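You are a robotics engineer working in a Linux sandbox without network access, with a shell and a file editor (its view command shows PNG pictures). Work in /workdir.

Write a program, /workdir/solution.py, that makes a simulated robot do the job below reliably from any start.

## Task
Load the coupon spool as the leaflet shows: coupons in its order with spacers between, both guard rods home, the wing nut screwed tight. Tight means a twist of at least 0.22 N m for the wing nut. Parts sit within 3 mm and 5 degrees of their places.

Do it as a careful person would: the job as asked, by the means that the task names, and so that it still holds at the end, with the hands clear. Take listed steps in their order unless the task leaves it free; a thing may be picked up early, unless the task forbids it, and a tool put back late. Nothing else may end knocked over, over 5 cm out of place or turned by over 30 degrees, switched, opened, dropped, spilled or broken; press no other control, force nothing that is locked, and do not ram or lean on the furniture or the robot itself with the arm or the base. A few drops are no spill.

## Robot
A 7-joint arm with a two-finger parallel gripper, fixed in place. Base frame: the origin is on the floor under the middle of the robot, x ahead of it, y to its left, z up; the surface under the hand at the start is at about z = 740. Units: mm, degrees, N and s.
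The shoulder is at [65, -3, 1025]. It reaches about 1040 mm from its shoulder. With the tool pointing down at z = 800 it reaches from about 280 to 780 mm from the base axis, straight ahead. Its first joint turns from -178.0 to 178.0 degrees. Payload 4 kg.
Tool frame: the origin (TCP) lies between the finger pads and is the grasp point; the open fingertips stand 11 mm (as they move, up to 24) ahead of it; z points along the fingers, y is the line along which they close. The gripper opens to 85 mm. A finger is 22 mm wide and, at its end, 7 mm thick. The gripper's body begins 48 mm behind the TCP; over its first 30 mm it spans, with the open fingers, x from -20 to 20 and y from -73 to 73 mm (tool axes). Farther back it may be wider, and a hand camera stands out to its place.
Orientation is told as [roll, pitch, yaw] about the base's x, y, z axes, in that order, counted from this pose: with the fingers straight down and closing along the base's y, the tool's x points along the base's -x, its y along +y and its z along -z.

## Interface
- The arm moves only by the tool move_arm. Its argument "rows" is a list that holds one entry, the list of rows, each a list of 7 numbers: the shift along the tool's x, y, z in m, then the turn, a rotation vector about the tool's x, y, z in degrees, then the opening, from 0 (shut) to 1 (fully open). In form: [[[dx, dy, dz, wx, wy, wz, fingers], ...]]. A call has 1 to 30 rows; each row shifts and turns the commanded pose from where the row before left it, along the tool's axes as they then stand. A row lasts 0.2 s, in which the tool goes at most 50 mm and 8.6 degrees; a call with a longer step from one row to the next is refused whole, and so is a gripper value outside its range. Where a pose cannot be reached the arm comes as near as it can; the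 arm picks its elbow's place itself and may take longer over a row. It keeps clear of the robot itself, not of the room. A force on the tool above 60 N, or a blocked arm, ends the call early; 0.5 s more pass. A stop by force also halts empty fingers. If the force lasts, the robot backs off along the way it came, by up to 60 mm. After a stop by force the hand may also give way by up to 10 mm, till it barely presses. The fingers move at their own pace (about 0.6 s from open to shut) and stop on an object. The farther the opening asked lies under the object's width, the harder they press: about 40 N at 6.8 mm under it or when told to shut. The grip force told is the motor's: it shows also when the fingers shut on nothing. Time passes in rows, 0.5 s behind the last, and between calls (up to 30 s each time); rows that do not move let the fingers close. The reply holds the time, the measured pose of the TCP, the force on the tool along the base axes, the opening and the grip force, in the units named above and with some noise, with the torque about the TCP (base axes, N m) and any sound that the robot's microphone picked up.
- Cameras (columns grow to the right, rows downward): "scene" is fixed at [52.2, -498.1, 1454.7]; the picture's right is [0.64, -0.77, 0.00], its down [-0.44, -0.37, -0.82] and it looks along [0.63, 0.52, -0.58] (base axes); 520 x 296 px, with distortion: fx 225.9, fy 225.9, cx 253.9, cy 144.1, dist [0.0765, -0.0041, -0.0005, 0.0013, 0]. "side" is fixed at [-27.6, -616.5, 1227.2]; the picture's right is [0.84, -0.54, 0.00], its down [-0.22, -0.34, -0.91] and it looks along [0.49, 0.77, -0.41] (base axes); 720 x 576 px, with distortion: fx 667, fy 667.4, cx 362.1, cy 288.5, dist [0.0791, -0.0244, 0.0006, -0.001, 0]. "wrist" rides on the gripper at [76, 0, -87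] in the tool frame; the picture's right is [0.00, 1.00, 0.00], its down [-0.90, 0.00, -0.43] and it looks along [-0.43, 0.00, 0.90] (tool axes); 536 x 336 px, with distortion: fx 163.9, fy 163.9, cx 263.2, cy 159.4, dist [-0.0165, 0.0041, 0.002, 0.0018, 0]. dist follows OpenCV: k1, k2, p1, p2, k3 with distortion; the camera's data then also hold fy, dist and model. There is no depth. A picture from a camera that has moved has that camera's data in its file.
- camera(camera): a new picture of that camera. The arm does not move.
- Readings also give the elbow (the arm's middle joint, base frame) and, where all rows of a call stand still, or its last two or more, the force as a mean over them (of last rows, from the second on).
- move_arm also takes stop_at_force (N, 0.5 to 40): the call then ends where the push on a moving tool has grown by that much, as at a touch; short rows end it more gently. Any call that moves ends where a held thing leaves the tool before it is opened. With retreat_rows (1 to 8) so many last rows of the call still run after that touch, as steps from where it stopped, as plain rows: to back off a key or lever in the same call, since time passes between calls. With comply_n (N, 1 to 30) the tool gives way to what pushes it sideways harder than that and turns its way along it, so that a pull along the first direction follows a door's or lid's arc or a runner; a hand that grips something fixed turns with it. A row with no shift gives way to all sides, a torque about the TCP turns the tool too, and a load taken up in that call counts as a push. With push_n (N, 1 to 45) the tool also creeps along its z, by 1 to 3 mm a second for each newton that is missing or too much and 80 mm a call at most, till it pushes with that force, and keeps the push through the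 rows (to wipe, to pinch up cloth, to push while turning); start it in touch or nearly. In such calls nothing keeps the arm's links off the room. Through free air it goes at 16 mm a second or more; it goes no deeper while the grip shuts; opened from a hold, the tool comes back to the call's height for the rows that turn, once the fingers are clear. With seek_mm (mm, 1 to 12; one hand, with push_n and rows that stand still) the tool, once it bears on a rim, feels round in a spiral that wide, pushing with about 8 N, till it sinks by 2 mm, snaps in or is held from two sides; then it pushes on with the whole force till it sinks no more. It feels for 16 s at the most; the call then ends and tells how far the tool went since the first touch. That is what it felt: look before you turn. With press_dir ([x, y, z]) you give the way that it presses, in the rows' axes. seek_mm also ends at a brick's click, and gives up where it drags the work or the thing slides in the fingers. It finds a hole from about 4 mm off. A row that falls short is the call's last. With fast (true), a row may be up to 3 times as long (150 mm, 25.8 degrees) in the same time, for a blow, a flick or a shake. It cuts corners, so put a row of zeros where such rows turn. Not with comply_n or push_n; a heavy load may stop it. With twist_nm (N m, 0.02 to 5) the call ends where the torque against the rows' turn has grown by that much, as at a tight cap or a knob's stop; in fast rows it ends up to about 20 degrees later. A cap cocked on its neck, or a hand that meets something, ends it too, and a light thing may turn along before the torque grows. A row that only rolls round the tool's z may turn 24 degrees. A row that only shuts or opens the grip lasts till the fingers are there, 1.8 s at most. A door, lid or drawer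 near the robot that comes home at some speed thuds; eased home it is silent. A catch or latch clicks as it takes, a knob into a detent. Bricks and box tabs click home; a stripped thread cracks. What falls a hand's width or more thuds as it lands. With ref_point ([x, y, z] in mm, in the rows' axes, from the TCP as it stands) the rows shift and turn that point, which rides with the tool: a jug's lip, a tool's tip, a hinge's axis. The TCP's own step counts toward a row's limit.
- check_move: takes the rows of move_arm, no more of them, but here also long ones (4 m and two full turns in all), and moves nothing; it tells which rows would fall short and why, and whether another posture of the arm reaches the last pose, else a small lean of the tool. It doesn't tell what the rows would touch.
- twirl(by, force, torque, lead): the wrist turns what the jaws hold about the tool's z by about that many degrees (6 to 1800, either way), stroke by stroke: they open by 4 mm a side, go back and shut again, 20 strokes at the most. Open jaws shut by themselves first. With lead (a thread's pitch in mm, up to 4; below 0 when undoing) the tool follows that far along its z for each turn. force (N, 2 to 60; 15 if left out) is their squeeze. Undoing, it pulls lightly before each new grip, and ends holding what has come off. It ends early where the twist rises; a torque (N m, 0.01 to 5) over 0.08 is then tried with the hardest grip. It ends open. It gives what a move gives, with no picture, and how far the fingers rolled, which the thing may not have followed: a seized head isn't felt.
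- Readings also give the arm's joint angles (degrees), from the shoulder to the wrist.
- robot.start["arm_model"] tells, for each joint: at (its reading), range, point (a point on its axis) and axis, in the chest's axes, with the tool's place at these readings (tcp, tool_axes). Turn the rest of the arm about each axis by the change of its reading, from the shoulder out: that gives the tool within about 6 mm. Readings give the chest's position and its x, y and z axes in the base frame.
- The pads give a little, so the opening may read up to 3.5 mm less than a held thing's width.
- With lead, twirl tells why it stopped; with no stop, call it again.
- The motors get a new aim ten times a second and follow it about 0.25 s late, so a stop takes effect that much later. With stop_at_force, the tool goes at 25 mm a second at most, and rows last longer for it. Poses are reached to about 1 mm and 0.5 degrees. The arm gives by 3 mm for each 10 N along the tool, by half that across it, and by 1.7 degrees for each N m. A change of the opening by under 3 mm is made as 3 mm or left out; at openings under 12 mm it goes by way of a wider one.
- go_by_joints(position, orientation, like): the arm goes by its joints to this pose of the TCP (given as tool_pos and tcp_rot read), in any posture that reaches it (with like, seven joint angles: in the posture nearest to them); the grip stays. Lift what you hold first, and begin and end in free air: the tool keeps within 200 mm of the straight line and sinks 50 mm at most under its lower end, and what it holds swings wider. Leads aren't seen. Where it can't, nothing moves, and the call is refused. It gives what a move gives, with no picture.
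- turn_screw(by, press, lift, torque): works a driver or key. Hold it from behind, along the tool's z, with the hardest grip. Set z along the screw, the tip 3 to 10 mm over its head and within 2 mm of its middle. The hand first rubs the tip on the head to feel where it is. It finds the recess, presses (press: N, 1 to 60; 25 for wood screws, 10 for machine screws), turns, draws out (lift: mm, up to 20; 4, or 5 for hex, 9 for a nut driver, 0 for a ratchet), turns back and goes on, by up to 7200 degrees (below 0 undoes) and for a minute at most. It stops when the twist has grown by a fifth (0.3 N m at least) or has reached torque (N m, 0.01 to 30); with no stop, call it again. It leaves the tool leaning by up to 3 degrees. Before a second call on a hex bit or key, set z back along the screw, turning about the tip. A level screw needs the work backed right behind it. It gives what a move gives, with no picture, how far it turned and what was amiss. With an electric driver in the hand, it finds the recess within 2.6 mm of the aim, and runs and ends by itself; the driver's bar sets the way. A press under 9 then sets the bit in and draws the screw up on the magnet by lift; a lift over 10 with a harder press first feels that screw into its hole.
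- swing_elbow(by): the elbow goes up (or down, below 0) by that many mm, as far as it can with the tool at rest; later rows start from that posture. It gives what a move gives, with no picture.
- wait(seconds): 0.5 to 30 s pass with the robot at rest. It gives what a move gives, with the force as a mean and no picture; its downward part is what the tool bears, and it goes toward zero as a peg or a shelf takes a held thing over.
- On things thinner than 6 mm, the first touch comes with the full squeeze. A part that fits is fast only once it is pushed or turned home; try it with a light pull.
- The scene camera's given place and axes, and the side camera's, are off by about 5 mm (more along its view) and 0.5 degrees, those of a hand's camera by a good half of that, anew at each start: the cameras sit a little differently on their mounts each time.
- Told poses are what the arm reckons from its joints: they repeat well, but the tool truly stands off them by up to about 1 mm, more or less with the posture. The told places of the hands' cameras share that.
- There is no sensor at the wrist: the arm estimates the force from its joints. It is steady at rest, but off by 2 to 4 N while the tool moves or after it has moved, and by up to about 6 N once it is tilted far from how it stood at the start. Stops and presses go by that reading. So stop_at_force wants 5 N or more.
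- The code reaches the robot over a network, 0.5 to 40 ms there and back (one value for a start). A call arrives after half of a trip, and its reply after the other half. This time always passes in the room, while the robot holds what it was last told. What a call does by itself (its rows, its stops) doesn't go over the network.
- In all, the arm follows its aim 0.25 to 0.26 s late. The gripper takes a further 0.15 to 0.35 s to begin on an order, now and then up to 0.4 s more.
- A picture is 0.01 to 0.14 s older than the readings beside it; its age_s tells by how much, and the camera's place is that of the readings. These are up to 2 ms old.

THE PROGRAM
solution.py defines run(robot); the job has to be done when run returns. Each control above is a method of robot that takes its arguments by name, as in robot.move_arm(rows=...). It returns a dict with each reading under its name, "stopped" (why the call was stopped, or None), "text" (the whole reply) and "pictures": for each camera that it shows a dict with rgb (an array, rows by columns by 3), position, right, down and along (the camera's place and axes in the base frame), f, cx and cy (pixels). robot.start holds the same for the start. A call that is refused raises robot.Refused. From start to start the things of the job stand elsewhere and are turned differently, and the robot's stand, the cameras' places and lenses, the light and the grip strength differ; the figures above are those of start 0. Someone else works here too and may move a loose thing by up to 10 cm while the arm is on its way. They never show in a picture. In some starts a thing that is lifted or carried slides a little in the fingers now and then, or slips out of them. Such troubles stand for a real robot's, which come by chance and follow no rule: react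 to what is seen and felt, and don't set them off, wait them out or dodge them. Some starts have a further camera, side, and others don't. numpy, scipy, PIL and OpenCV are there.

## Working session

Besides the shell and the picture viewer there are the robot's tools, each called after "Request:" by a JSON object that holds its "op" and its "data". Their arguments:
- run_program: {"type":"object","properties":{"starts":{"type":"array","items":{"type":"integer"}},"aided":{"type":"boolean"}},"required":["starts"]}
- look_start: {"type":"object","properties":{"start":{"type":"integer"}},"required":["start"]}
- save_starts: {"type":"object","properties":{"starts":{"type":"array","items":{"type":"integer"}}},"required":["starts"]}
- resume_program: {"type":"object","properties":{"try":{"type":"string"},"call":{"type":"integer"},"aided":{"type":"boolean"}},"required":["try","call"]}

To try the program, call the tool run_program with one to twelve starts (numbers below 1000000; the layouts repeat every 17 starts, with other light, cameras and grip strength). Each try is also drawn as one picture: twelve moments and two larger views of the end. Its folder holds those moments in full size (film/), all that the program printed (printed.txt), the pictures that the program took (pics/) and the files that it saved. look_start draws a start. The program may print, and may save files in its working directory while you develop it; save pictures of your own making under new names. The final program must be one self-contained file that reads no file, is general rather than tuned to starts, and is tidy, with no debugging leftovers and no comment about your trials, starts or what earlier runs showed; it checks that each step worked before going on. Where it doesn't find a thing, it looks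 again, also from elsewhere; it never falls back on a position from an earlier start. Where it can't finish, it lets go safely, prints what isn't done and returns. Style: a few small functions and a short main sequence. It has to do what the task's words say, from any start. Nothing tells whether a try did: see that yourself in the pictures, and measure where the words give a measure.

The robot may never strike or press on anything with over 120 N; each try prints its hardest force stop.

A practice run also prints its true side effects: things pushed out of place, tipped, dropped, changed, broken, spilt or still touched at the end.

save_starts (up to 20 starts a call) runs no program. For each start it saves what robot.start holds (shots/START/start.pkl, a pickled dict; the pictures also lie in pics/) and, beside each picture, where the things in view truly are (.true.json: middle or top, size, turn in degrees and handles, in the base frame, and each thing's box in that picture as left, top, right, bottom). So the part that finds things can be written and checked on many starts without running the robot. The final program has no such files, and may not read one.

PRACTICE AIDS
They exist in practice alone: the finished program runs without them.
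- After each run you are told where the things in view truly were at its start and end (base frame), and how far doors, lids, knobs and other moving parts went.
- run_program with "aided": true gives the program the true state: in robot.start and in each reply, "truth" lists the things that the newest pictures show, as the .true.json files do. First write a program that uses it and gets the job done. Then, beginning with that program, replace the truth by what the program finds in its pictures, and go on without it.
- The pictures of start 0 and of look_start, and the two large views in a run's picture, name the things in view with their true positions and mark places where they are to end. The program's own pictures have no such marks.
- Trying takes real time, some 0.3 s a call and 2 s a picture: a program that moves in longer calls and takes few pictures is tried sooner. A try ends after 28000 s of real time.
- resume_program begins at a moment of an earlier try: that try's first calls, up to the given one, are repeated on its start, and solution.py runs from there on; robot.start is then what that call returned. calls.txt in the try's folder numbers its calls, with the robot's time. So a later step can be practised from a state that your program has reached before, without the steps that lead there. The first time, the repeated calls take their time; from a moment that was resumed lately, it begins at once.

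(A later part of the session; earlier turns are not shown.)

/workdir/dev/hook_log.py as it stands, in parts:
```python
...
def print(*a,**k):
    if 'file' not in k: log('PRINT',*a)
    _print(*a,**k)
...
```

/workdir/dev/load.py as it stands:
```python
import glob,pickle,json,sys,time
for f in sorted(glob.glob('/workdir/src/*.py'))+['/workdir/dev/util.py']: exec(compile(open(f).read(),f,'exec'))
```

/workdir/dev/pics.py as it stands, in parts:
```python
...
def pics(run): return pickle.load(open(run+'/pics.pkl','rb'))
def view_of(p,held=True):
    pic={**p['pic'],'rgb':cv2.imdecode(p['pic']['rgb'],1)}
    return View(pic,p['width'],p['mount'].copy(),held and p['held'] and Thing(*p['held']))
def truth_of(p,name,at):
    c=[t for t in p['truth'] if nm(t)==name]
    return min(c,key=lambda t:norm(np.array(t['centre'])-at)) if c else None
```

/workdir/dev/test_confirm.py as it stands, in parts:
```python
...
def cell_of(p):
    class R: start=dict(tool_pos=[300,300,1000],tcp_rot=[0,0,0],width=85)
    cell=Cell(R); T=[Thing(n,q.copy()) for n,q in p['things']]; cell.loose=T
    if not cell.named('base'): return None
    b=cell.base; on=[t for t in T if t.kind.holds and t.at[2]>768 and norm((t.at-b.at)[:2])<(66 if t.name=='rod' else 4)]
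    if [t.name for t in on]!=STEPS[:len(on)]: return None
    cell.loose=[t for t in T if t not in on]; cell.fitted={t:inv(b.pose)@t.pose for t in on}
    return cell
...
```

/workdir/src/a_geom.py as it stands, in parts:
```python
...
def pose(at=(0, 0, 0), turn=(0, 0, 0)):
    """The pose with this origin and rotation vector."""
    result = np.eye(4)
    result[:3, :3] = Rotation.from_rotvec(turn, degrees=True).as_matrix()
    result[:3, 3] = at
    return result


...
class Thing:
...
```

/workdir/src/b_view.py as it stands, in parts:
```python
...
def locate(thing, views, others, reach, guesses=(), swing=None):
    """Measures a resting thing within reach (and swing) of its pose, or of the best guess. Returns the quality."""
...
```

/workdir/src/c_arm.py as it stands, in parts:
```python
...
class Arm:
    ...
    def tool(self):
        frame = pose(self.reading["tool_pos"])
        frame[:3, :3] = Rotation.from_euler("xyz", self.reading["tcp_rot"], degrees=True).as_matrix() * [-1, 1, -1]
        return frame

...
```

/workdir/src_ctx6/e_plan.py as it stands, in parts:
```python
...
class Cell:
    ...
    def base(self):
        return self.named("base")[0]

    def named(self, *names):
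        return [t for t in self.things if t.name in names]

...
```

```bash
cd /workdir && cat src/f_steps.py
```

```text
# ---------------------------------------------------------------- looking round

def view_from(cell, tool):
    travel(cell, in_reach(tool))
    cell.arm.unwind()
    return cell.look()


def above(point, height, spin=0):
    return hand_pose((point[0], point[1], BENCH + height), bearing(point - SHOULDER) + spin)


def scan_bench(cell, shift):
    """Pictures along two arcs over the bench, but for those from which the robot's stand keeps the arm."""
    side, views = -1 if cell.loose and bearing(cell.base.at - SHOULDER) < -15 else 1, []
    cell.arm.opening = cell.arm.opening if cell.held else 85
    for out, azimuths in ((200, (95, 55, 15, -25)), (440, (-20, 5, 30, 55, 80))):
        for azimuth in azimuths:
            with suppress(Blocked):
                views.append(view_from(cell, from_polar(out, side * (azimuth + shift), BENCH + 320, 0, 0, 20, 0)))
    if len(views) < 6:
        raise Trouble("the arm cannot get over the bench")
    return views


def find_fixtures(cell, views, masks):
    """Finds base, board, holder and leaflet. The base's ends are alike, so it keeps the way it faced."""
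    found = find_things(views, masks, FIXTURES)
    if not found or found[0].name != "base":
        raise Trouble("the spool base was not found")
    if cell.loose and found[0].pose[:3, 0] @ cell.base.pose[:3, 0] < 0:
        found[0].pose = found[0].pose @ pose(turn=180 * UP)
    cell.loose = found
    follow_base(cell)


def calibrate(cell, views, close):
    """Finds how the wrist camera really sits, from the survey and close views of the base."""
    marks = cell.named("base", "board") + find_things(views, colour_map(views, None), ["bar"], cell.things)
    others = marks + cell.named("leaflet")
    fit(marks, views + close, others, spans=np.geomspace(14, 1.5, 20), calibrate=True)
    if min(quality(cell.base, [view], others) for view in close) < 0.42:
        raise Trouble("the pictures of the base do not agree")
    find_fixtures(cell, views, colour_map(views, None))


def survey(cell, attempt):
    """Looks over the whole bench, each time from somewhat elsewhere, and finds what is still loose."""
    shift, first = -(7 * attempt % 16), cell.clutter is None
    views = scan_bench(cell, shift)
    find_fixtures(cell, views, colour_map(views, cell.clutter))
    close = [view_from(cell, overhead(cell, above(cell.base.at, CLEAR + 15, spin + shift))) for spin in (110, 0, -110)]
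    if first:
        calibrate(cell, views, close)
    masks = colour_map(views, cell.clutter)
    cell.loose += find_things(views + close, masks, STEPS[len(cell.fitted) + bool(cell.held):], cell.things)
    cell.free = MAP_CELLS[::24, ::24][~grown(~(masks["bench"] | masks["any"]), 70)[::24, ::24]]
    if first:
        complete = len(cell.loose) == len(FIXTURES + STEPS)
        cell.clutter = grown(masks["any"] & ~footprints(cell.loose, 30), 8) & complete


def follow_base(cell):
    for thing, place in cell.fitted.items():
        thing.pose = cell.base.pose @ place


def shows(cell, thing, view):
    return view.outline(thing, cell.things)[2].sum() > 80


def remeasure(cell, thing, views, reach, guesses, swing=None):
    """Measures a thing near its pose, and from the guesses if that fits poorly. Returns the quality."""
    others, trial = [t for t in cell.things if t is not thing], Thing(thing.name, thing.pose)
    support = locate(thing, views, others, reach, swing=swing)
    better = support < 0.7 and guesses and locate(trial, views, others, reach + 2, guesses)
    if better and better > support + 0.08:
        thing.pose, support = trial.pose, better
    return support


def measure_part(cell, part, views, reach):
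    """Measures a loose part in the last view. One that fell may rest otherwise than it seemed, or aslant."""
    others = [t for t in cell.things if t is not part]
    if remeasure(cell, part, views[-1:], reach, resting_poses(part, others)) < enough(part.name):
        fit([part], views, others, np.array([8, 8, 8, 15, 15, 8]), (8, 6, 4, 3, 2, 1.5, 1.5))
        if quality(part, views[-1:], others) < 0.7:
            raise Trouble(f"the {part.name} is not where it was")


def check_surroundings(cell, view):
    """Makes sure that the tall things near the hand still stand where they stood."""
    for tall in cell.named("base", "holder"):
        if norm((tall.at - view.tool[:3, 3])[:2]) < 280 and shows(cell, tall, view):
            others = [t for t in cell.things if t is not tall]
            if locate(Thing(tall.name, tall.pose), [view], others, 5) < enough(tall.name):
                raise Trouble(f"the {tall.name} is not where it was")


def bar_lead(cell):
    return bearing(cell.fitted[cell.named("bar")[0]][:3, 0])


def bar_poses(cell):
    """How the top bar may rest on the stack: a knock can turn it round the post, and a rod can drag it aslant."""
    level = raised(cell.base.pose, COLLAR + sum(t.kind.thick for t in cell.fitted if t.name != "bar"))
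    return every_turn(level, 3) + [level @ pose(2 * UP, (bar_lead(cell) + turn) * UP) @ pose(turn=(0, slope, 0))
                                   for turn in around(6, 2) for slope in (-JAMMED, JAMMED)]


def measure_spool(cell, views, reach, swing=None):
    """Measures the base, and first the top bar once it is on: that shows best where the post is."""
    base, bars = cell.base, [t for t in cell.fitted if t.name == "bar"]
    for bar in bars:
        if remeasure(cell, bar, views, reach, bar_poses(cell), swing) < 0.42:
            raise Trouble("the top bar is not where it was")
        base.pose[:2, 3] = bar.at[:2]
    if not bars or any(shows(cell, base, view) for view in views):
        if remeasure(cell, base, views, 1 if bars else reach, [], swing or reach) < 0.42:
            raise Trouble("the base is not where it was")
    cell.fitted.update({bar: inv(base.pose) @ bar.pose for bar in bars})
    follow_base(cell)


def measure_load(cell, view):
    """Measures where the held part is in the hand; it may have slid down or swung. False if it is not made out."""
    load, heading, best = view.load[0], heading_of(view.tool), 0
    search(load, [view], [], heading, y=around(1, 0.5), rx=around(4, 0.25) if load.name == "rod" else [0])
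    start = load.pose
    for ranges in ({"x": around(1, 0.5), "ry": around(2, 0.5)}, {"z": around(8, 0.5) - 4, "ry": around(20, 0.5)}):
        load.pose = start
        search(load, [view], [], heading, y=around(0.5, 0.5), **ranges)
        fit([load], [view], [], np.array([0.8, 0.8, 1.5, 2, 2, 2]), (2, 1.5, 1.5, 1.5))
        support = quality(load, [view], [])
        if best < 0.7 and support > max(best + 0.08, 0.45):
            cell.held.pose, best = inv(view.tool) @ load.pose, support
    return best > 0


# ---------------------------------------------------------------- handling parts

def approach(cell, thing):
    """Brings the open hand to just over the thing, measuring it on the way down. Returns the grip."""
    def as_planned():
        return norm(numbers(inv(planned) @ thing.pose)[3:]) < 12

    for _ in range(3):
        grip, planned = plan_grip(cell, thing), thing.pose
        cell.arm.opening = min(85, grip.hold.width + 40)
        views = [view_from(cell, overhead(cell, grip_pose(cell, thing, grip)))]
        measure_part(cell, thing, views, 7)
        check_surroundings(cell, views[0])
        if as_planned():
            cell.arm.opening = grip.hold.width + grip.spare
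            cell.arm.slide(raised(grip_pose(cell, thing, grip), 32))
            measure_part(cell, thing, views + [cell.look()], 3)
        if as_planned():
            return grip
    raise Trouble(f"it is unclear how the {thing.name} lies")


def pick(cell, thing):
    arm, grip = cell.arm, approach(cell, thing)
    tool, width, shift = grip_pose(cell, thing, grip), grip.hold.width, sidestep(cell, thing)
    arm.slide(raised(tool, 28))
    if arm.feel(tool) > 2.5:
        raise Trouble(f"the fingers met something beside the {thing.name}")
    arm.set_opening(width - 8)
    if abs(arm.width - width) > 3.6:
        arm.set_opening(width + grip.spare)
        raise Trouble(f"the {thing.name} was not gripped squarely")
    cell.loose.remove(thing)
    cell.held, cell.grip, cell.origin = held_as(thing, arm.tool), grip, shift @ thing.pose
    arm.move(line(arm.aim, shift @ arm.aim, 8) + line(shift @ arm.aim, raised(shift @ arm.aim, LIFT), 12))


def let_go(cell):
    cell.arm.set_opening(cell.grip.hold.width + 12)
    cell.held = None
    cell.arm.slide(raised(cell.arm.aim, 30), 15)


def set_down(cell, tool):
    """Lowers the held part to this pose of the tool, or till it touches, and lets go."""
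    travel(cell, raised(tool, LIFT))
    cell.arm.feel(tool)
    let_go(cell)


def put_back(cell):
    set_down(cell, cell.origin @ inv(cell.held.pose))


def rearrange(cell):
    """Stands the held part up, or lays it so that it is easier to take. Returns it as it then rests."""
    tool, part = plan_set_down(cell), cell.held
    set_down(cell, tool)
    part.pose = tool @ part.pose
    if abs(part.pose[2, 2]) > 0.7:
        part.pose = pose((*part.middle[:2], BENCH), bearing(part.pose[:3, 0]) * UP)
    cell.loose.append(part)
    return part


def fetch(cell, name):
    """Picks up the part of this name that is nearest to the spool, so that it can go on."""
    parts = [t for t in cell.loose if t.name == name]
    if not parts:
        raise Trouble(f"the {name} was not found")
    part = min(parts, key=lambda t: norm(t.at - cell.base.at))
    for _ in range(4):
        pick(cell, part)
        if goes_on(part, cell.held, cell.grip) and plan_place(cell, cell.held, cell.grip)[0] < np.inf:
            return
        part = rearrange(cell)
    raise Trouble(f"the {name} cannot be brought upright")


def beside(cell, tool):
    """A pose near this one at which the camera sees the held part against the bare bench."""
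    tip = cell.held.pose @ pose(-SHAFT * UP * (cell.held.name == "rod"))

    def backdrop(pose_):
        eye, point = (pose_ @ CAMERA_ON_TOOL)[:3, 3], (pose_ @ tip)[:3, 3]
        spot = point + (point - eye) * (point[2] - BENCH) / max(eye[2] - point[2], 20)
        sight = np.linspace(point, spot, 8)[3:]
        return min(s.gap(placed(inv(t.pose), sight)) for t in cell.things for s in t.kind.solids)

    shifts = [pose(turn=way * UP)[:3, 0] * far for far in (50, 75) for way in ANY_WAY[::2]]
    return max((in_reach(pose(shift) @ tool) for shift in shifts), key=lambda p: min(backdrop(p), 25))


def line_up(cell, offset):
    """Brings the held part to just above its post or hole, measuring both. Returns its turn, or None."""
    arm, (_, turn) = cell.arm, plan_place(cell, cell.held, cell.grip)
    if turn is None:
        return None
    first = view_from(cell, beside(cell, overhead(cell, place_pose(cell, cell.held, turn, -22))))
    measure_spool(cell, [first], 8)
    if not measure_load(cell, first):
        return None
    cell.held.pose = pose((*offset, 0)) @ cell.held.pose
    arm.move(line(arm.aim, place_pose(cell, cell.held, turn, -22)))
    arm.slide(place_pose(cell, cell.held, turn, -8), 10)
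    measure_spool(cell, [first, cell.look()], 2)
    arm.slide(place_pose(cell, cell.held, turn, -5))
    return turn


def lower(cell, turn):
    """Lowers the held part as far as the hand can follow it. Backs out if it sticks."""
    arm, start, depth = cell.arm, cell.arm.aim, 10
    near, entry = [cell.base] + list(cell.fitted)[-3:], seat(cell, cell.held.name)[1]
    while depth + 2 <= entry and min(clearance(place_pose(cell, cell.held, turn, depth + 1), opening, near)
                                     for opening in (cell.grip.hold.width, cell.grip.hold.width + 12)) > 2:
        depth += 1
    if arm.feel(place_pose(cell, cell.held, turn, depth), 8) < 4:
        return True
    arm.slide(start, 12)
    return False


def is_there(cell, part, view, reach, least):
    """Measures a part on the spool. True if its own edges show, and not those that it would hide."""
    guesses = every_turn(part.pose, 3) if part.name in ("bar", "nut") else []
    support = locate(part, [view], cell.things, reach, guesses)
    under = [t for t in (cell.base, *cell.fitted) if t.name != "rod"][-1]
    found, total = evidence(under, [view], cell.things) - evidence(under, [view], cell.things + [part])
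    return support > max(least, 0.27 + 0.5 * found / max(total, 1))


def level_bar(cell, bar):
    """Presses the raised end of the top bar down with shut fingers."""
    end = bar.pose @ pose((ROD_HOLE * np.sign(bar.pose[2, 0]), 0, 0))
    tool = above(end[:3, 3], COLLAR + sum(t.kind.thick for t in cell.fitted) + fingertips(0) + 0.5)
    cell.arm.opening = 0
    travel(cell, raised(tool, LIFT))
    cell.arm.feel(tool, 15)
    cell.arm.slide(raised(tool, LIFT))


def view_of_seat(cell, name, spin):
    """A picture of the place of the next part, with the spool measured and its top bar level."""
    for _ in range(3):
        cell.arm.opening = 85
        view = view_from(cell, above((cell.base.pose @ seat(cell, name)[0])[:3, 3], CLEAR + 15, spin))
        measure_spool(cell, [view], 5)
        slanting = [t for t in cell.fitted if t.name == "bar" and abs(t.pose[2, 0]) > 0.1]
        if not slanting:
            return view
        level_bar(cell, *slanting)
    raise Trouble("the top bar stays jammed")


def confirm(cell, name, least=0.42):
    """Looks whether the part sits in its place, and if so counts it as fitted."""
    for spin in (0, 90):
        view = view_of_seat(cell, name, spin)
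        place = cell.base.pose @ seat(cell, name)[0]
        part = Thing(name, place)
        if is_there(cell, part, view, 1.5, least) and norm(part.at - place[:3, 3]) < 3.2:
            cell.fitted[part] = inv(cell.base.pose) @ part.pose
            return True
    return False


def straighten_rod(cell):
    """A rod that fell into the top bar may stand beside its hole in the base; two pinches set it upright."""
    proud = cell.base.pose @ seat(cell, "rod")[0] @ pose(12 * UP)
    if not is_there(cell, Thing("rod", proud), cell.look(), 6, 0.5):
        return False
    for ways in (ALONG, ACROSS):
        straddle(cell, Thing("rod", proud), ways)
        cell.arm.set_opening(13)
        cell.arm.set_opening(30)
    if not confirm(cell, "rod"):
        raise Trouble("the rod does not drop into the base")
    return True


def fell_into_place(cell, name):
    """Whether a part that was lost sight of is on the spool. The bare post looks much like a spacer's hole."""
    return confirm(cell, name, 0.62 if name == "spacer" else 0.42) or name == "rod" and straighten_rod(cell)


def fit_part(cell, name, again):
    """One step of the leaflet: fetches the part and puts it on, feeling round a little if it sticks."""
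    if not cell.held:
        if again and fell_into_place(cell, name):
            return
        if name in ("rod", "nut") and abs(bar_lead(cell)) > 4:
            turn_bar(cell, 0)
        fetch(cell, name)
    for offset in ((0, 0), (1.3, 0), (-1.3, 0), (0, 1.3), (0, -1.3)):
        turn = line_up(cell, offset)
        if turn is None:
            break
        if lower(cell, turn):
            let_go(cell)
            if not confirm(cell, name):
                raise Trouble(f"the {name} is not seen in its place")
            return
    put_back(cell)
    raise Trouble(f"the {name} would not go on")


# ---------------------------------------------------------------- the wing nut

def measure_nut(cell, nut):
    """Measures spool and nut. Returns the pose for gripping its hub, wound up for a stroke."""
    view = cell.look()
    measure_spool(cell, [view], 4, 20)
    if locate(nut, [view], cell.things, 1, every_turn(nut.pose, 6)) < 0.4:
        raise Trouble("the nut is not seen on the post")
    nut.pose[:2, 3] = cell.base.at[:2]
    cell.fitted[nut] = inv(cell.base.pose) @ nut.pose
    tools = [grip_pose(cell, nut, Grip(nut.kind.holds[0], way)) for way in ACROSS]
    return min(tools, key=lambda tool: abs(to_polar(tool)[3] - 50))


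def straddle(cell, thing, ways):
    """Lowers the open fingers round a part on the spool, closing in the easiest of these ways."""
    tools = [grip_pose(cell, thing, Grip(thing.kind.holds[0], way, lean)) for way in ways for lean in around(24, 8)]
    descend(cell, min(tools, key=lambda tool: strain(cell, tool, LIFT)))


def descend(cell, tool):
    cell.arm.opening = 54
    travel(cell, raised(tool, 30))
    if cell.arm.feel(tool) > 2.5:
        raise Trouble("the fingers met something on the spool")


def turn_bar(cell, lead):
    """Pushes one end of the top bar round the post with one finger, till it stands at this angle to the base."""
    arm, bar, turn = cell.arm, cell.named("bar")[0], lead - bar_lead(cell)
    end = min((bar.pose @ pose(turn=way * UP) @ pose((ROD_HOLE, 0, 0)) for way in ALONG),
              key=lambda frame: abs(norm((frame[:3, 3] - SHOULDER)[:2]) - 480))
    straddle(cell, Thing("bar", end), ACROSS)
    start, play = arm.aim, pose(end[:3, 1] * np.sign(turn) * (arm.width - bar.kind.size[1]) / 2)

    def swung(share):
        return bar.pose @ pose(turn=share * turn * UP) @ inv(bar.pose)

    arm.move(line(start, play @ start, 2) + sampled(lambda share: swung(share) @ play @ start, 2))
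    arm.slide(swung(1) @ start, 5)
    cell.fitted[bar] = cell.fitted[bar] @ pose(turn=turn * UP)
    follow_base(cell)


def stroke(cell, nut, bar):
    """Turns the gripped nut as far as the wrist goes, or till the bar lags. True once it is tight.

    It is also tight when it takes the whole spool round with it, which needs more twist still.
    """
    arm, facing, lag = cell.arm, bearing(cell.base.pose[:3, 0]), min(bar_lead(cell) - 1, -1.3)
    for _ in range(int((to_polar(arm.aim)[3] + 110) / 15)):
        arm.follow(line(arm.aim, arm.aim @ pose(turn=15 * UP)))
        gap = (cell.fitted[nut] - cell.fitted[bar])[2, 3] - bar.kind.thick
        cell.fitted[nut] = cell.fitted[nut] @ pose(-min(gap, PITCH * 15 / 360) * UP, -15 * UP)
        if gap < 1.6 or arm.reading["wrist_torque"][2] > TIGHT / 2:
            twist = arm.twist()
            if twist > TIGHT:
                return True
            measure_spool(cell, [cell.look()], 4, 20)
            if wrap(facing - bearing(cell.base.pose[:3, 0])) > (3 if twist > TIGHT / 2 else 8):
                return True
            if bar_lead(cell) < lag:
                break
    return False


def tighten(cell, name, again):
    """Screws the nut down by its hub, half a turn at a time, and with feeling once it nears the bar."""
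    arm, nut, bar = cell.arm, cell.named(name)[0], cell.named("bar")[0]
    travel(cell, above(cell.base.at, CLEAR + 15))
    descend(cell, measure_nut(cell, nut))
    for _ in range(30):
        tool = measure_nut(cell, nut)
        if not -1 < bar_lead(cell) < BAR_LEAD + 2:
            turn_bar(cell, BAR_LEAD)
            descend(cell, tool)
            tool = measure_nut(cell, nut)
        arm.move(arm.arc(arm.aim, tool))
        arm.set_opening(10)
        tight = arm.width < 24 and stroke(cell, nut, bar)
        arm.set_opening(54)
        if tight:
            return
    raise Trouble("the nut does not come tight")


# ---------------------------------------------------------------- the job

def take_stock(cell, what, trouble):
    """Notes a trouble, and whether the hand still holds its part."""
    print(f"Trouble with the {what}: {trouble}")
    cell.failed.append(cell.arm.aim)
    if cell.held and cell.arm.width < cell.grip.hold.width - 4:
        cell.held = None
    if not cell.held and cell.arm.width < 30:
        cell.arm.set_opening(30)


def persist(cell, step, name):
    """Does a step; after any trouble it looks over the bench and tries again."""
    for attempt in range(10):
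        try:
            if attempt or cell.clutter is None:
                survey(cell, attempt)
            return step(cell, name, attempt > 0)
        except (Trouble, cell.arm.robot.Refused) as trouble:
            take_stock(cell, name, trouble)
    raise Trouble(f"the {name} could not be done")


def withdraw(cell):
    """Puts back what the hand may still hold, and takes the hand clear."""
    for _ in range(3):
        try:
            if cell.held:
                put_back(cell)
            return cell.arm.slide(overhead(cell, cell.arm.aim, 60))
        except (Trouble, cell.arm.robot.Refused) as trouble:
            take_stock(cell, "way out", trouble)


def run(robot):
    cell = Cell(robot)
    try:
        for name in STEPS:
            persist(cell, fit_part, name)
        persist(cell, tighten, "nut")
        print("The spool is loaded and its nut is tight.")
    except Trouble as trouble:
        print(f"Not done: {', '.join(STEPS[len(cell.fitted):] + ['tightening'])}; {trouble}.")
    withdraw(cell)
```

```bash
cd /workdir && cat dev/hook_log.py dev/hook_drop.py dev/test_spool.py dev/t.py; ls runs | tail -45
```

```text
import pickle,time,os,traceback
exec(open('/workdir/dev/util.py').read())
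_TILES=[];_N=[0];_CALLS=[0];_LOG=open('log.txt','w');_QUIET=[0];_PICS=[];_TRUTH=[None];_CELL=[None]
def log(*a): print(f'[{_CALLS[0]}]',*a,file=_LOG,flush=True)
_print=print
def print(*a,**k):
    if 'file' not in k: log('PRINT',*a)
    _print(*a,**k)
def _err(thing):
    if not _TRUTH[0]: return ''
    c=[t for t in _TRUTH[0] if (t['name'].split()[0] if t['name'].endswith('coupon') else t['name'].split()[-1])==thing.name]
    if not c: return 'no truth'
    pts=np.vstack([s.points for s in thing.kind.solids]); mid=placed(thing.pose,(pts.min(0)+pts.max(0))/2)
    t=min(c,key=lambda t:norm(np.array(t['centre'])-mid))
    return f"err {mid-t['centre']} true tilt {t['tilt']} yaw {t['yaw']}"
_quality=quality
def quality(thing,views,others):
    q=_quality(thing,views,others)
    if not _QUIET[0]:
        im=overlay(views[-1],[thing],others,out=240); cv2.putText(im,f'{_CALLS[0]} {thing.name} {q:.2f}',(3,14),0,.45,(255,255,0),1); _TILES.append(im)
        log(f'  q {thing.name} {q:.2f} at',thing.at,'tilt %.1f yaw %.1f'%(np.degrees(np.arccos(thing.pose[2,2].clip(-1,1))),bearing(thing.pose[:3,0])),_err(thing),'HELD' if thing in views[-1].load else '')
    return q
_find_things=find_things
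def find_things(views,masks,names,known=()):
    _QUIET[0]+=1
    try: F=_find_things(views,masks,names,known)
    finally: _QUIET[0]-=1
    log('found',' '.join(f'{t.name}{t.at.round().astype(int).tolist()}{"" if t.upright else "L"}' for t in F),'MISSING' if len(F)<len(names) else '')
    return F
def _traced(name):
    f=globals()[name]
    def g(cell,*a):
        _CELL[0]=cell
        if name in('fit_part','tighten'): save_state(cell,f'{_CALLS[0]}')
        log('>',name,*[getattr(x,'name',x) for x in a if not isinstance(x,(list,np.ndarray,View))])
        r=f(cell,*a)
        if r is not None and not isinstance(r,np.ndarray): log('<',name,(r.hold.width,r.hold.frame[:3,3],*r[1:]) if isinstance(r,Grip) else r)
        return r
    globals()[name]=g
for _n in 'straighten_rod nudge survey pick rearrange turn_bar put_back line_up lower confirm fit_part tighten stroke plan_grip let_go'.split():
    if _n in globals(): _traced(_n)
class Counted:
    def __init__(s,r): s._r=r; s.start=r.start
    def __getattr__(s,k):
        f=getattr(s._r,k)
        if k=='Refused': return f
        def g(**a):
            r=f(**a); _CALLS[0]+=1
            if k=='camera':
                _TRUTH[0]=r.get('truth'); c=_CELL[0]
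                p=r['pictures']['wrist']
                _PICS.append(dict(call=_CALLS[0],pic={**p,'rgb':cv2.imencode('.png',p['rgb'])[1]},width=c and c.arm.width,truth=_TRUTH[0],held=c and c.held and (c.held.name,c.held.pose.copy()),things=c and [(t.name,t.pose.copy()) for t in c.things],mount=c and c.mount.copy()))
            elif k=='wait': log('    wait T',r['wrist_torque'],'F',r['wrist_force'])
            elif k!='check_move':
                if k=='swing_elbow' and 0: return r
                log('    mv',len(a['rows'][0]) if 'rows' in a else k,{x:y for x,y in a.items() if x!='rows'} or '',r['tool_pos'],r['tcp_rot'],'F',r['wrist_force'],'T',r['wrist_torque'][2],'w',r['width'],r['grip_force'],'j',np.round(r['joint angles']).astype(int).tolist(),'t',r['time'],('STOP '+r['stopped']) if r['stopped'] else '')
                if 'sound' in r['text'] or 'hear' in r['text']: log('  TEXT',[l for l in r['text'].split('\n') if 'sound' in l or 'hear' in l])
            return r
        return g
def save_state(cell,tag):
    a=cell.arm; T=lambda t:(t.name,t.pose)
    pickle.dump(dict(mount=cell.mount,aim=a.aim,opening=a.opening,calls=_CALLS[0],loose=[T(t) for t in cell.loose],fitted=[(t.name,p) for t,p in cell.fitted.items()],held=cell.held and T(cell.held),grip=cell.held and ([h is cell.grip.hold for h in cell.held.kind.holds].index(True),*cell.grip[1:]),origin=cell.origin,free=cell.free,clutter=None if cell.clutter is None else np.packbits(cell.clutter),reading={k:v for k,v in a.reading.items() if k not in('pictures','truth')}),open(f'state_{tag}.pkl','wb'))
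def load_state(robot,f):
    d=pickle.load(open(f,'rb')); robot.start={**d['reading'],**robot.start}; cell=Cell(robot); a=cell.arm
    cell.mount[:]=d['mount'];a.aim=d['aim'];a.opening=d['opening'];_CALLS[0]=d['calls']
    cell.loose=[Thing(n,p) for n,p in d['loose']];cell.fitted={Thing(n,p):p for n,p in d['fitted']};follow_base(cell)
    cell.held=d['held'] and Thing(*d['held']); cell.grip=d['grip'] and Grip(cell.held.kind.holds[d['grip'][0]],*d['grip'][1:]); cell.origin=d['origin']; cell.free=d.get('free',[])
    cell.clutter=None if d['clutter'] is None else np.unpackbits(d['clutter'])[:MAP_CELLS[...,0].size].reshape(MAP_CELLS.shape[:2])>0
    return cell
def verdict(robot):
    T=robot.camera(camera='wrist').get('truth')
    if not T: return
    B=[t for t in T if t['name']=='spool base']
    if not B: return log('VERDICT no base')
    b=B[0]; F=inv(pose((*b['centre'][:2],0),b['yaw']*UP)); on=[]
    for t in T:
        p=placed(F,t['centre'])
        if t is not b and norm(p[:2])<75 and p[2]>760: on.append((p[2],t['name'].split()[0][:3] if 'coupon' in t['name'] else t['name'].split()[-1][:3],p,t))
    out=[]
    for z,n,p,t in sorted(on,key=lambda o:(o[1]=='rod',o[0])):
        off=norm(p[:2]-(np.sign(p[0])*60*(n=='rod'),0))
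        out.append(f'{n}{z:.0f}'+(f'/{off:.1f}' if off>1.7 or n=='rod' else '')+(f't{t["tilt"]}' if t['tilt']>1 else '')+(f'y{wrap(t["yaw"]-b["yaw"],180):.0f}' if n=='bar' else ''))
    log('VERDICT',' '.join(out),'base',b['centre'],b['yaw'])
_run=run
def run(robot):
    try: robot=Counted(robot); _run(robot); verdict(robot)
    except Exception: log(traceback.format_exc()); raise
    finally:
        for i in range(0,len(_TILES),40): cv2.imwrite(f'tiles{i//40}.jpg',np.clip(grid(_TILES[i:i+40],8),0,255).astype(np.uint8)[...,::-1])
        pickle.dump(_PICS,open('pics.pkl','wb'))
# stages a drop near the spool in some carries (test of recovery only)
import random
DROP={'dist':0,'rng':None}
HAZARD=globals().get('HAZARD',{})
_fp=fit_part
def fit_part(cell,name,again):
    if DROP['rng'] is None: DROP['rng']=random.Random(str(cell.arm.robot.start['tool_pos'])+str(cell.mount)+str(globals().get('SEED',0)))
    if not again:
        R=DROP['rng']; DROP['dist']=R.uniform(*globals().get('SPAN',(15,140))) if R.random()<HAZARD.get(name,1 if name in('bar','rod','nut') else .3) else 0
    r=_fp(cell,name,again)
    log('DONE',name,'again' if again else ''); return r
_follow=Arm.follow
def follow(self,path,**o):
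    cell=_CELL[0]
    if cell and cell.held and DROP['dist'] and len(path)>1 and self.opening<cell.grip.hold.width:
        near=[k for k,p in enumerate(path) if norm(((p@cell.held.pose)[:3,3]-cell.base.at)[:2])<DROP['dist'] and p[2,3]>BENCH+140]
        if near:
            k=near[0]; DROP['dist']=0; w=cell.grip.hold.width+8
            if k>28: _follow(self,path[:k-5],**o); path=path[k-5:]; k=5
            rows,passed=self.rows(path[:k+1])
            for r in rows[0][max(0,k-1):]: r[6]=w/85
            self.reading,self.aim=self.robot.move_arm(rows=rows,**o),passed[-1]
            self.opening=w; self.reading=self.robot.wait(seconds=1)
            log('PRINT DROP',cell.held.name,'at',self.tool[:3,3].round(),'from base',(self.tool[:2,3]-cell.base.at[:2]).round()); cell.held=None
            raise Trouble('staged')
    return _follow(self,path,**o)
Arm.follow=follow
import os; os.environ['OMP_NUM_THREADS']=os.environ['OPENBLAS_NUM_THREADS']='1'
src=open('dev/test_confirm.py').read().split('def judge')[0]; exec(src)
new=measure_spool
s=open('src_ctx6/f_steps.py').read(); exec(s[s.index('def measure_spool'):s.index('def measure_load')]); old=measure_spool
def one(run):
    out=[]; rng=np.random.default_rng(0)
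    P=[p for p in pics(run)[12:] if p['things'] and p['truth'] and cell_of(p) and len(cell_of(p).fitted)>=11]
    for p in P[::3]:
        v=view_of(p); c=cell_of(p); d=np.r_[rng.normal(0,1,2),0,0,0,rng.normal(0,1.5)]
        if norm((v.tool[:3,3]-c.base.at)[:2])>(150 if p['held'] else 70) or v.tool[2,3]>1100 or (not p['held'] and v.tool[2,3]>960): continue
        t=truth_of(p,'base',c.base.at); b=truth_of(p,'bar',c.base.at)
        if not t or not b: continue
        row=[]
        for f in (old,new):
            c=cell_of(p); c.base.pose=nudged(c.base.pose,d); follow_base(c)
            try: f(c,[v],*((4,20) if len(c.fitted)==14 else (8,))); bar=c.named('bar')[0]; row+=[norm(c.base.at[:2]-t['centre'][:2]),abs(wrap(bearing(c.base.pose[:3,0])-t['yaw'],180)),norm(bar.at[:2]-b['centre'][:2]),abs(wrap(bearing(bar.pose[:3,0])-b['yaw'],180))]
            except Trouble: row+=[99]*4
        out.append((run,p['call'],len(c.fitted),row))
    return out
with Pool(2) as p: R=[r for o in p.imap(one,sys.argv[1:]) for r in o]
A=np.array([r[3] for r in R]); print(len(A)); print(np.percentile(A,[50,90,99,100],axis=0))
for r in R:
    if max(r[3][0],r[3][4])>3 or max(r[3][1],r[3][5],r[3][7])>2: print(r[:3],np.array(r[3]))
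src=open('dev/test_confirm.py').read().split('def judge')[0]; exec(src)
P={p['call']:p for p in pics('runs/038_start118')}; T=[]
for k,prior in ((372,372),(374,372),(374,374),(403,403),(406,406),(523,523),(526,526),(537,372),(568,372),(568,568)):
    c=cell_of({**P[k],'things':P[prior]['things']})
    if not c: print(k,'no cell'); continue
    v=view_of(P[k]); measure_spool(c,[v],5); bar=c.named('bar')[0]
    print(k,prior,'slope',bar.pose[2,0].round(2),'lead',round(bar_lead(c),1),'q',round(quality(bar,[v],c.things),2),bar.at,c.base.at); T.append(overlay(v,[bar],c.things,out=300))
save(grid(T,5))
031_start66
031_start67
031_start68
032_start67
033_start69
033_start70
033_start76
033_start77
033_start78
033_start79
033_start82
033_start83
034_start69
035_start70
036_start100
036_start101
036_start85
036_start88
036_start89
036_start90
036_start91
036_start92
036_start93
036_start97
036_start98
036_start99
037_start102
037_start103
037_start104
037_start105
037_start106
037_start107
037_start108
037_start109
037_start110
038_start110
038_start111
038_start112
038_start113
038_start114
038_start115
038_start116
038_start117
038_start118
038_start97
```

```bash
cd /workdir && ls runs/038_start118 | head -50; grep -n -E 'PRINT|> |< ' runs/038_start118/log.txt | sed -n '60,130p' | cut -c1-200
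```

```text
calls.txt
film
film.png
log.txt
pics
pics.pkl
printed.txt
solution.py
state_105.pkl
state_124.pkl
state_143.pkl
state_162.pkl
state_181.pkl
state_200.pkl
state_219.pkl
state_239.pkl
state_277.pkl
state_29.pkl
state_333.pkl
state_401.pkl
state_440.pkl
state_48.pkl
state_483.pkl
state_521.pkl
state_566.pkl
state_67.pkl
state_86.pkl
tiles0.jpg
tiles1.jpg
tiles2.jpg
tiles3.jpg
tiles4.jpg
tiles5.jpg
202:[124] < plan_grip (23, array([0., 0., 7.]), 45, 0, 16, 0)
211:[132] > line_up (0, 0)
220:[138] < line_up 345
221:[138] > lower 345
223:[139] < lower True
224:[139] > let_go
227:[141] > confirm spacer
231:[143] < confirm True
232:[143] > fit_part coated False
233:[143] > pick coated
234:[143] > plan_grip coated
235:[143] < plan_grip (48, array([0. , 0. , 2.5]), 345, 0, 16, 0)
245:[151] > line_up (0, 0)
254:[157] < line_up 45
255:[157] > lower 45
257:[158] < lower True
258:[158] > let_go
261:[160] > confirm coated
265:[162] < confirm True
266:[162] > fit_part spacer False
267:[162] > pick spacer
268:[162] > plan_grip spacer
269:[162] < plan_grip (23, array([0., 0., 7.]), 30, 0, 16, 0)
278:[170] > line_up (0, 0)
287:[176] < line_up 0
288:[176] > lower 0
290:[177] < lower True
291:[177] > let_go
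294:[179] > confirm spacer
298:[181] < confirm True
299:[181] > fit_part aluminium False
300:[181] > pick aluminium
301:[181] > plan_grip aluminium
302:[181] < plan_grip (48, array([0. , 0. , 2.5]), 345, 0, 16, 0)
311:[189] > line_up (0, 0)
320:[195] < line_up 45
321:[195] > lower 45
323:[196] < lower True
324:[196] > let_go
327:[198] > confirm aluminium
331:[200] < confirm True
332:[200] > fit_part spacer False
333:[200] > pick spacer
334:[200] > plan_grip spacer
335:[200] < plan_grip (23, array([0., 0., 7.]), 15, 0, 16, 0)
345:[208] > line_up (0, 0)
354:[214] < line_up 15
355:[214] > lower 15
357:[215] < lower True
358:[215] > let_go
361:[217] > confirm spacer
365:[219] < confirm True
366:[219] > fit_part bar False
367:[219] > pick bar
368:[219] > plan_grip bar
369:[219] < plan_grip (32, array([0., 0., 5.]), 270, 0, 16, 0)
379:[227] > line_up (0, 0)
389:[234] < line_up 180
390:[234] > lower 180
392:[235] < lower True
393:[235] > let_go
396:[237] > confirm bar
400:[239] < confirm True
401:[239] > fit_part rod False
402:[239] > pick rod
403:[239] > plan_grip rod
404:[239] < plan_grip (16, array([0., 0., 9.]), 315, 0, 16, 0)
415:[247] > line_up (0, 0)
418:[248] PRINT Trouble with the rod: the part slipped out of the fingers
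420:[249] > survey 1
439:[277] > fit_part rod True
```

```bash
cd /workdir && cat dev/test_confirm.py dev/pics.py dev/util.py; grep -n -B3 -A12 'holder is not' runs/038_start114/log.txt | cut -c1-260
```

```text
# confirm's scores with the part present and absent
import os; os.environ['OMP_NUM_THREADS']=os.environ['OPENBLAS_NUM_THREADS']='1'
exec(open('dev/pics.py').read())
from multiprocessing import Pool
cv2.setNumThreads(1)
def cell_of(p):
    class R: start=dict(tool_pos=[300,300,1000],tcp_rot=[0,0,0],width=85)
    cell=Cell(R); T=[Thing(n,q.copy()) for n,q in p['things']]; cell.loose=T
    if not cell.named('base'): return None
    b=cell.base; on=[t for t in T if t.kind.holds and t.at[2]>768 and norm((t.at-b.at)[:2])<(66 if t.name=='rod' else 4)]
    if [t.name for t in on]!=STEPS[:len(on)]: return None
    cell.loose=[t for t in T if t not in on]; cell.fitted={t:inv(b.pose)@t.pose for t in on}
    return cell
def judge(cell,name,view):
    covered = list(cell.fitted)[-1:] if name in (*LEAFLET_ORDER, "bar") else []
    cov=max([0]+[locate(Thing(t.name, t.pose), [view], cell.things[:-1], 1.5) for t in covered])
    place = cell.base.pose @ seat(cell, name)[0]
    part, guesses = Thing(name, place), every_turn(place, 3) if name in ("bar", "nut") else []
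    q=locate(part, [view], cell.things, 1.5, guesses)
    return part,q,cov,norm(part.at - place[:3, 3])
def there(p,part):
    c=placed(part.pose,mid(part.name)); t=truth_of(p,part.name,c)
    return bool(t) and norm(np.array(t['centre'])-c)<6
def one(run):
    out=[]
    for p in pics(run)[12:]:
        if p['held'] or not p['things'] or not p['truth'] or p['width']<80: continue
        cell=cell_of(p)
        if not cell or len(cell.fitted)==len(STEPS): continue
        v=view_of(p)
        if abs(v.tool[2,3]-BENCH-CLEAR-15)>12 or norm((v.tool[:3,3]-cell.base.at)[:2])>70: continue
        try: measure_spool(cell,[v],5)
        except Trouble: continue
        for k in range(2):
            n=len(cell.fitted)
            if n==len(STEPS): break
            part,q,cov,off=judge(cell,STEPS[n],v); real=there(p,part)
            out.append(dict(run=run,call=p['call'],n=n,name=part.name,q=q,cov=cov,off=off,real=real,pose=part.pose,things=[(t.name,t.pose) for t in cell.things]))
            if not real: break
            cell.fitted[part]=inv(cell.base.pose)@part.pose
    return out
if __name__=='__main__':
    with Pool(2) as p: R=[r for o in p.imap(one,sys.argv[1:]) for r in o]
    pickle.dump(R,open('tmp/confirm.pkl','wb'))
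    for n,name in enumerate(STEPS):
        P=np.sort([r['q'] for r in R if r['n']==n and r['real']]); N=sorted([(round(r['q'],2),round(r['cov'],2),round(r['off'],1)) for r in R if r['n']==n and not r['real']])
        print(n,name,'present',len(P),P[:4],np.median(P).round(2),'absent',len(N),[tuple(map(float,x)) for x in N[-4:]])
exec(open('/workdir/dev/load.py').read())
def nm(t): return t['name'].split()[0] if t['name'].endswith('coupon') else t['name'].split()[-1]
def mid(name):
    pts=np.vstack([s.points for s in KINDS[name].solids]); return (pts.min(0)+pts.max(0))/2
def pics(run): return pickle.load(open(run+'/pics.pkl','rb'))
def view_of(p,held=True):
    pic={**p['pic'],'rgb':cv2.imdecode(p['pic']['rgb'],1)}
    return View(pic,p['width'],p['mount'].copy(),held and p['held'] and Thing(*p['held']))
def truth_of(p,name,at):
    c=[t for t in p['truth'] if nm(t)==name]
    return min(c,key=lambda t:norm(np.array(t['centre'])-at)) if c else None
def save(im,f='tmp/a.png'): cv2.imwrite(f,np.clip(im,0,255).astype(np.uint8)[...,::-1])
def grid(ims,cols):
    ims=list(ims)
    while len(ims)%cols: ims.append(ims[0]*0)
    return np.vstack([np.hstack(ims[i:i+cols]) for i in range(0,len(ims),cols)])
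def overlay(v,things,others=(),size=None,out=360):
    uv=np.vstack([v.pixels(placed(t.pose,v.outline(t,others)[0])) for t in things])
    if not len(uv): uv=v.pixels(things[0].at[None])
    c=(uv.min(0)+uv.max(0))/2; size=size or max(50,1.3*np.ptp(uv,axis=0).max()); k=out/size
    A=np.array([[k,0,(size/2-c[0])*k],[0,k,(size/2-c[1])*k]])
    im=np.ascontiguousarray(cv2.warpAffine(v.rgb,A,(out,out),flags=cv2.INTER_CUBIC))
    for u in uv@A[:,:2].T+A[:,2]: cv2.circle(im,tuple(int(round(a)) for a in u),0,(255,0,255),2)
    return im
np.set_printoptions(precision=2,suppress=True,linewidth=200)
def loadview(run,n,mount,width=85):
    import json
    import glob
    f=[x for x in sorted(glob.glob(f'{run}/pics/*_wrist.json')) if not x.endswith('/000_wrist.json')][n-1]
    d=json.load(open(f));d['rgb']=cv2.imread(f[:-4]+'png')[...,::-1]
    return View(d,width,mount)
507-[290]   q nut 0.85 at [540.18 295.15 740.  ] tilt 0.0 yaw 28.7 err [ 0.18 -0.85 -0.7 ] true tilt 0 yaw 27.0 
508-[290]   q base 0.91 at [501.71 474.15 739.99] tilt 0.0 yaw 30.4 err [ 0.72 -0.85  6.74] true tilt 0 yaw 30.0 
509-[290]   q holder 0.29 at [650.97 327.39 740.  ] tilt 0.0 yaw -70.7 err [-0.03 -0.61 -0.  ] true tilt 0 yaw -71.0 
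510:[290] PRINT Trouble with the nut: the holder is not where it was
511-[290] > survey 1
512-[291]     mv 20  [70.6, 306.2, 1059.0] [0.2, 20.0, -91.8] F [-0.9, -0.8, 0.4] T -0.26 w 85.3 0.1 j [72, -14, -12, 119, -5, 55, 7] t 443.4 
513-[293]     mv 10  [264.7, 227.7, 1059.7] [0.2, 19.9, -131.8] F [0.8, -0.3, 0.4] T -0.18 w 85.3 0.0 j [55, -14, 5, 119, 2, 55, -2] t 445.9 
514-[295]     mv 10  [362.7, 42.7, 1060.0] [0.0, 19.9, -172.1] F [-1.1, 1.0, 1.2] T -0.08 w 85.3 0.0 j [37, -16, 21, 120, 10, 56, -12] t 448.5 
515-[296]     mv swing_elbow {'by': 100} [362.6, 42.8, 1060.0] [0.0, 19.9, -172.1] F [-1.1, 1.0, 1.2] T -0.08 w 85.3 0.0 j [37, -16, 21, 120, 10, 56, -12] t 449.3 
516-[298]     mv 10  [318.5, -162.1, 1060.0] [-0.1, 20.1, 147.9] F [-1.1, 0.0, 0.3] T 0.02 w 85.3 0.1 j [17, -20, 34, 120, 19, 58, -23] t 451.8 
517-[299]     mv swing_elbow {'by': 100} [318.8, -161.9, 1059.9] [-0.1, 20.1, 147.9] F [-1.4, -0.3, 0.1] T 0.01 w 85.3 0.2 j [7, -18, 28, 120, 14, 57, -17] t 453.0 
518-[301]     mv 11  [546.2, -248.4, 1060.5] [-0.1, 20.1, 152.9] F [0.4, 0.1, -1.2] T -0.06 w 85.3 0.1 j [0, 21, 38, 86, -18, 59, 15] t 455.7 
519-[302]     mv swing_elbow {'by': 100} [546.1, -248.7, 1060.7] [-0.1, 20.1, 152.9] F [0.4, -0.2, -0.1] T -0.03 w 85.3 0.0 j [-13, 19, 20, 85, -9, 57, 7] t 457.1 
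520-[304]     mv 10  [605.9, -18.9, 1060.5] [0.0, 20.0, 177.9] F [0.1, -0.1, 0.7] T -0.07 w 85.3 0.0 j [5, 18, 10, 85, -4, 57, 4] t 459.6 
521-[306]     mv 10  [562.6, 213.8, 1059.9] [0.2, 20.0, -157.1] F [-1.8, 0.4, 1.0] T -0.09 w 85.3 0.1 j [23, 19, -1, 85, 1, 57, -1] t 462.2 
522-[308]     mv 10  [425.2, 405.4, 1060.2] [0.2, 20.1, -131.9] F [-0.7, -0.2, 0.0] T -0.23 w 85.3 0.1 j [40, 19, -11, 85, 5, 57, -4] t 464.7 
```

```bash
cd /workdir && cat > dev/test_slant.py <<'E'
import os; os.environ['OMP_NUM_THREADS']=os.environ['OPENBLAS_NUM_THREADS']='1'
src=open('dev/test_confirm.py').read().split('def judge')[0]; exec(src)
def one(run):
    out=[]
    P=[p for p in pics(run)[12:] if p['things'] and p['truth'] and cell_of(p) and len(cell_of(p).fitted)>=11]
    for p in P:
        v=view_of(p); c=cell_of(p)
        if norm((v.tool[:3,3]-c.base.at)[:2])>(150 if p['held'] else 70) or v.tool[2,3]>1100 or (not p['held'] and v.tool[2,3]>960): continue
        b=truth_of(p,'bar',c.base.at)
        if not b: continue
        bar=c.named('bar')[0]; others=[t for t in c.things if t is not bar]
        t1=Thing('bar',bar.pose); q0=locate(t1,[v],others,5)
        if q0>=0.7: out.append((run,p['call'],len(c.fitted),q0,None,0,b['tilt'])); continue
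        t2=Thing('bar',bar.pose); q1=locate(t2,[v],others,7,bar_poses(c))
        out.append((run,p['call'],len(c.fitted),q0,q1,t2.pose[2,0],b['tilt']))
    return out
with Pool(2) as p: R=[r for o in p.imap(one,sys.argv[1:]) for r in o]
print(len(R),'low',sum(r[4] is not None for r in R))
for r in R:
    if r[4] is not None and (abs(r[5])>0.1 or r[4]>r[3]+.08): print(r[:3],np.array(r[3:]))
print(np.percentile([r[3] for r in R],[0,1,5,25,50]))
E
time python3 dev/test_slant.py runs/038_* runs/036_start{85,88,89,90,91,92,93,99,100,101}
```

```text
1372 low 18
('runs/038_start118', 372, 11) [ 0.42  0.78 -0.19 11.  ]
('runs/038_start118', 374, 11) [ 0.47  0.82 -0.19 11.  ]
('runs/038_start118', 397, 11) [ 0.51  0.83 -0.19 11.  ]
('runs/038_start118', 399, 11) [ 0.5   0.82 -0.19 11.  ]
('runs/038_start118', 401, 11) [ 0.56  0.92 -0.19 11.  ]
('runs/038_start118', 403, 11) [ 0.51  0.76 -0.19 11.  ]
('runs/038_start118', 406, 11) [ 0.49  0.8  -0.19 11.  ]
('runs/038_start118', 445, 11) [ 0.51  0.79 -0.19 11.  ]
('runs/038_start118', 488, 11) [ 0.5   0.8  -0.19 11.  ]
('runs/038_start118', 526, 11) [ 0.49  0.8  -0.19 11.  ]
('runs/036_start90', 619, 14) [0.37 0.71 0.19 0.  ]
[0.37 0.66 0.75 0.81 0.85]
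real	1m23.234s
user	2m34.125s
sys	0m0.783s
```

```bash
cd /workdir && grep -n -E 'PRINT|> |< ' runs/038_start118/log.txt | sed -n '131,200p' | cut -c1-200; sed -n '395,405p' runs/038_start118/calls.txt | cut -c1-200
```

```text
440:[277] > confirm rod 0.42
450:[282] < confirm False
451:[282] > straighten_rod
453:[283] < straighten_rod False
454:[283] > turn_bar 0
459:[287] > pick rod
460:[287] > plan_grip rod
461:[287] < plan_grip (7.5, array([  -0.,   -0., -120.]), 0, 0, 16, 0)
475:[296] > rearrange
478:[298] > let_go
481:[300] < rearrange Thing(name='rod', pose=array([[ -0.64,   0.02,  -0.77, 347.9 ],
485:[300] > pick rod
486:[300] > plan_grip rod
487:[300] < plan_grip (16, array([0., 0., 9.]), 0, 56, 16, 0)
493:[303] PRINT Trouble with the rod: the rod is not where it was
494:[303] > survey 2
515:[333] > fit_part rod True
516:[333] > confirm rod 0.42
526:[338] < confirm False
527:[338] > straighten_rod
529:[339] < straighten_rod False
530:[339] > pick rod
531:[339] > plan_grip rod
532:[339] < plan_grip (16, array([0., 0., 9.]), 0, 0, 16, 0)
542:[347] > rearrange
545:[349] > let_go
548:[351] < rearrange Thing(name='rod', pose=array([[  0.86,  -0.01,   0.5 , 435.26],
552:[351] > pick rod
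553:[351] > plan_grip rod
554:[351] < plan_grip (16, array([0., 0., 9.]), 0, 56, 16, 0)
565:[360] > line_up (0, 0)
577:[367] < line_up 300
578:[367] > lower 300
580:[368] < lower True
581:[368] > let_go
584:[370] > confirm rod
595:[374] < confirm False
596:[374] PRINT Trouble with the rod: the rod is not seen in its place
597:[374] > survey 3
615:[401] > fit_part rod True
616:[401] > confirm rod 0.42
628:[406] < confirm False
629:[406] > straighten_rod
631:[407] < straighten_rod False
632:[407] > pick rod
633:[407] > plan_grip rod
634:[407] < plan_grip (7.5, array([  -0.,   -0., -120.]), 180, 32, 16, 0)
641:[411] > plan_grip rod
642:[411] PRINT Trouble with the rod: there is no way to grip the rod
643:[411] > survey 4
663:[440] > fit_part rod True
664:[440] > confirm rod 0.42
676:[445] < confirm False
677:[445] > straighten_rod
679:[446] < straighten_rod False
680:[446] > pick rod
681:[446] > plan_grip rod
682:[446] < plan_grip (7.5, array([  -0.,   -0., -120.]), 0, -32, 16, 0)
687:[448] > plan_grip rod
688:[448] < plan_grip (7.5, array([ -0.,  -0., -55.]), 0, -8, 16, 0)
695:[451] > plan_grip rod
696:[451] < plan_grip (7.5, array([  -0.,   -0., -120.]), 0, -16, 16, 0)
702:[454] PRINT Trouble with the rod: it is unclear how the rod lies
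703:[454] > survey 5
723:[483] > fit_part rod True
724:[483] > confirm rod 0.42
736:[488] < confirm False
737:[488] > straighten_rod
739:[489] < straighten_rod False
740:[489] > pick rod
395 692.3 s move_arm
396 693.5 s swing_elbow
397 693.6 s camera
398 697.8 s move_arm
399 697.8 s camera
400 702.0 s move_arm
401 702.0 s camera
402 721.4 s move_arm
403 721.4 s camera
404 726.4 s move_arm
405 727.4 s swing_elbow
```

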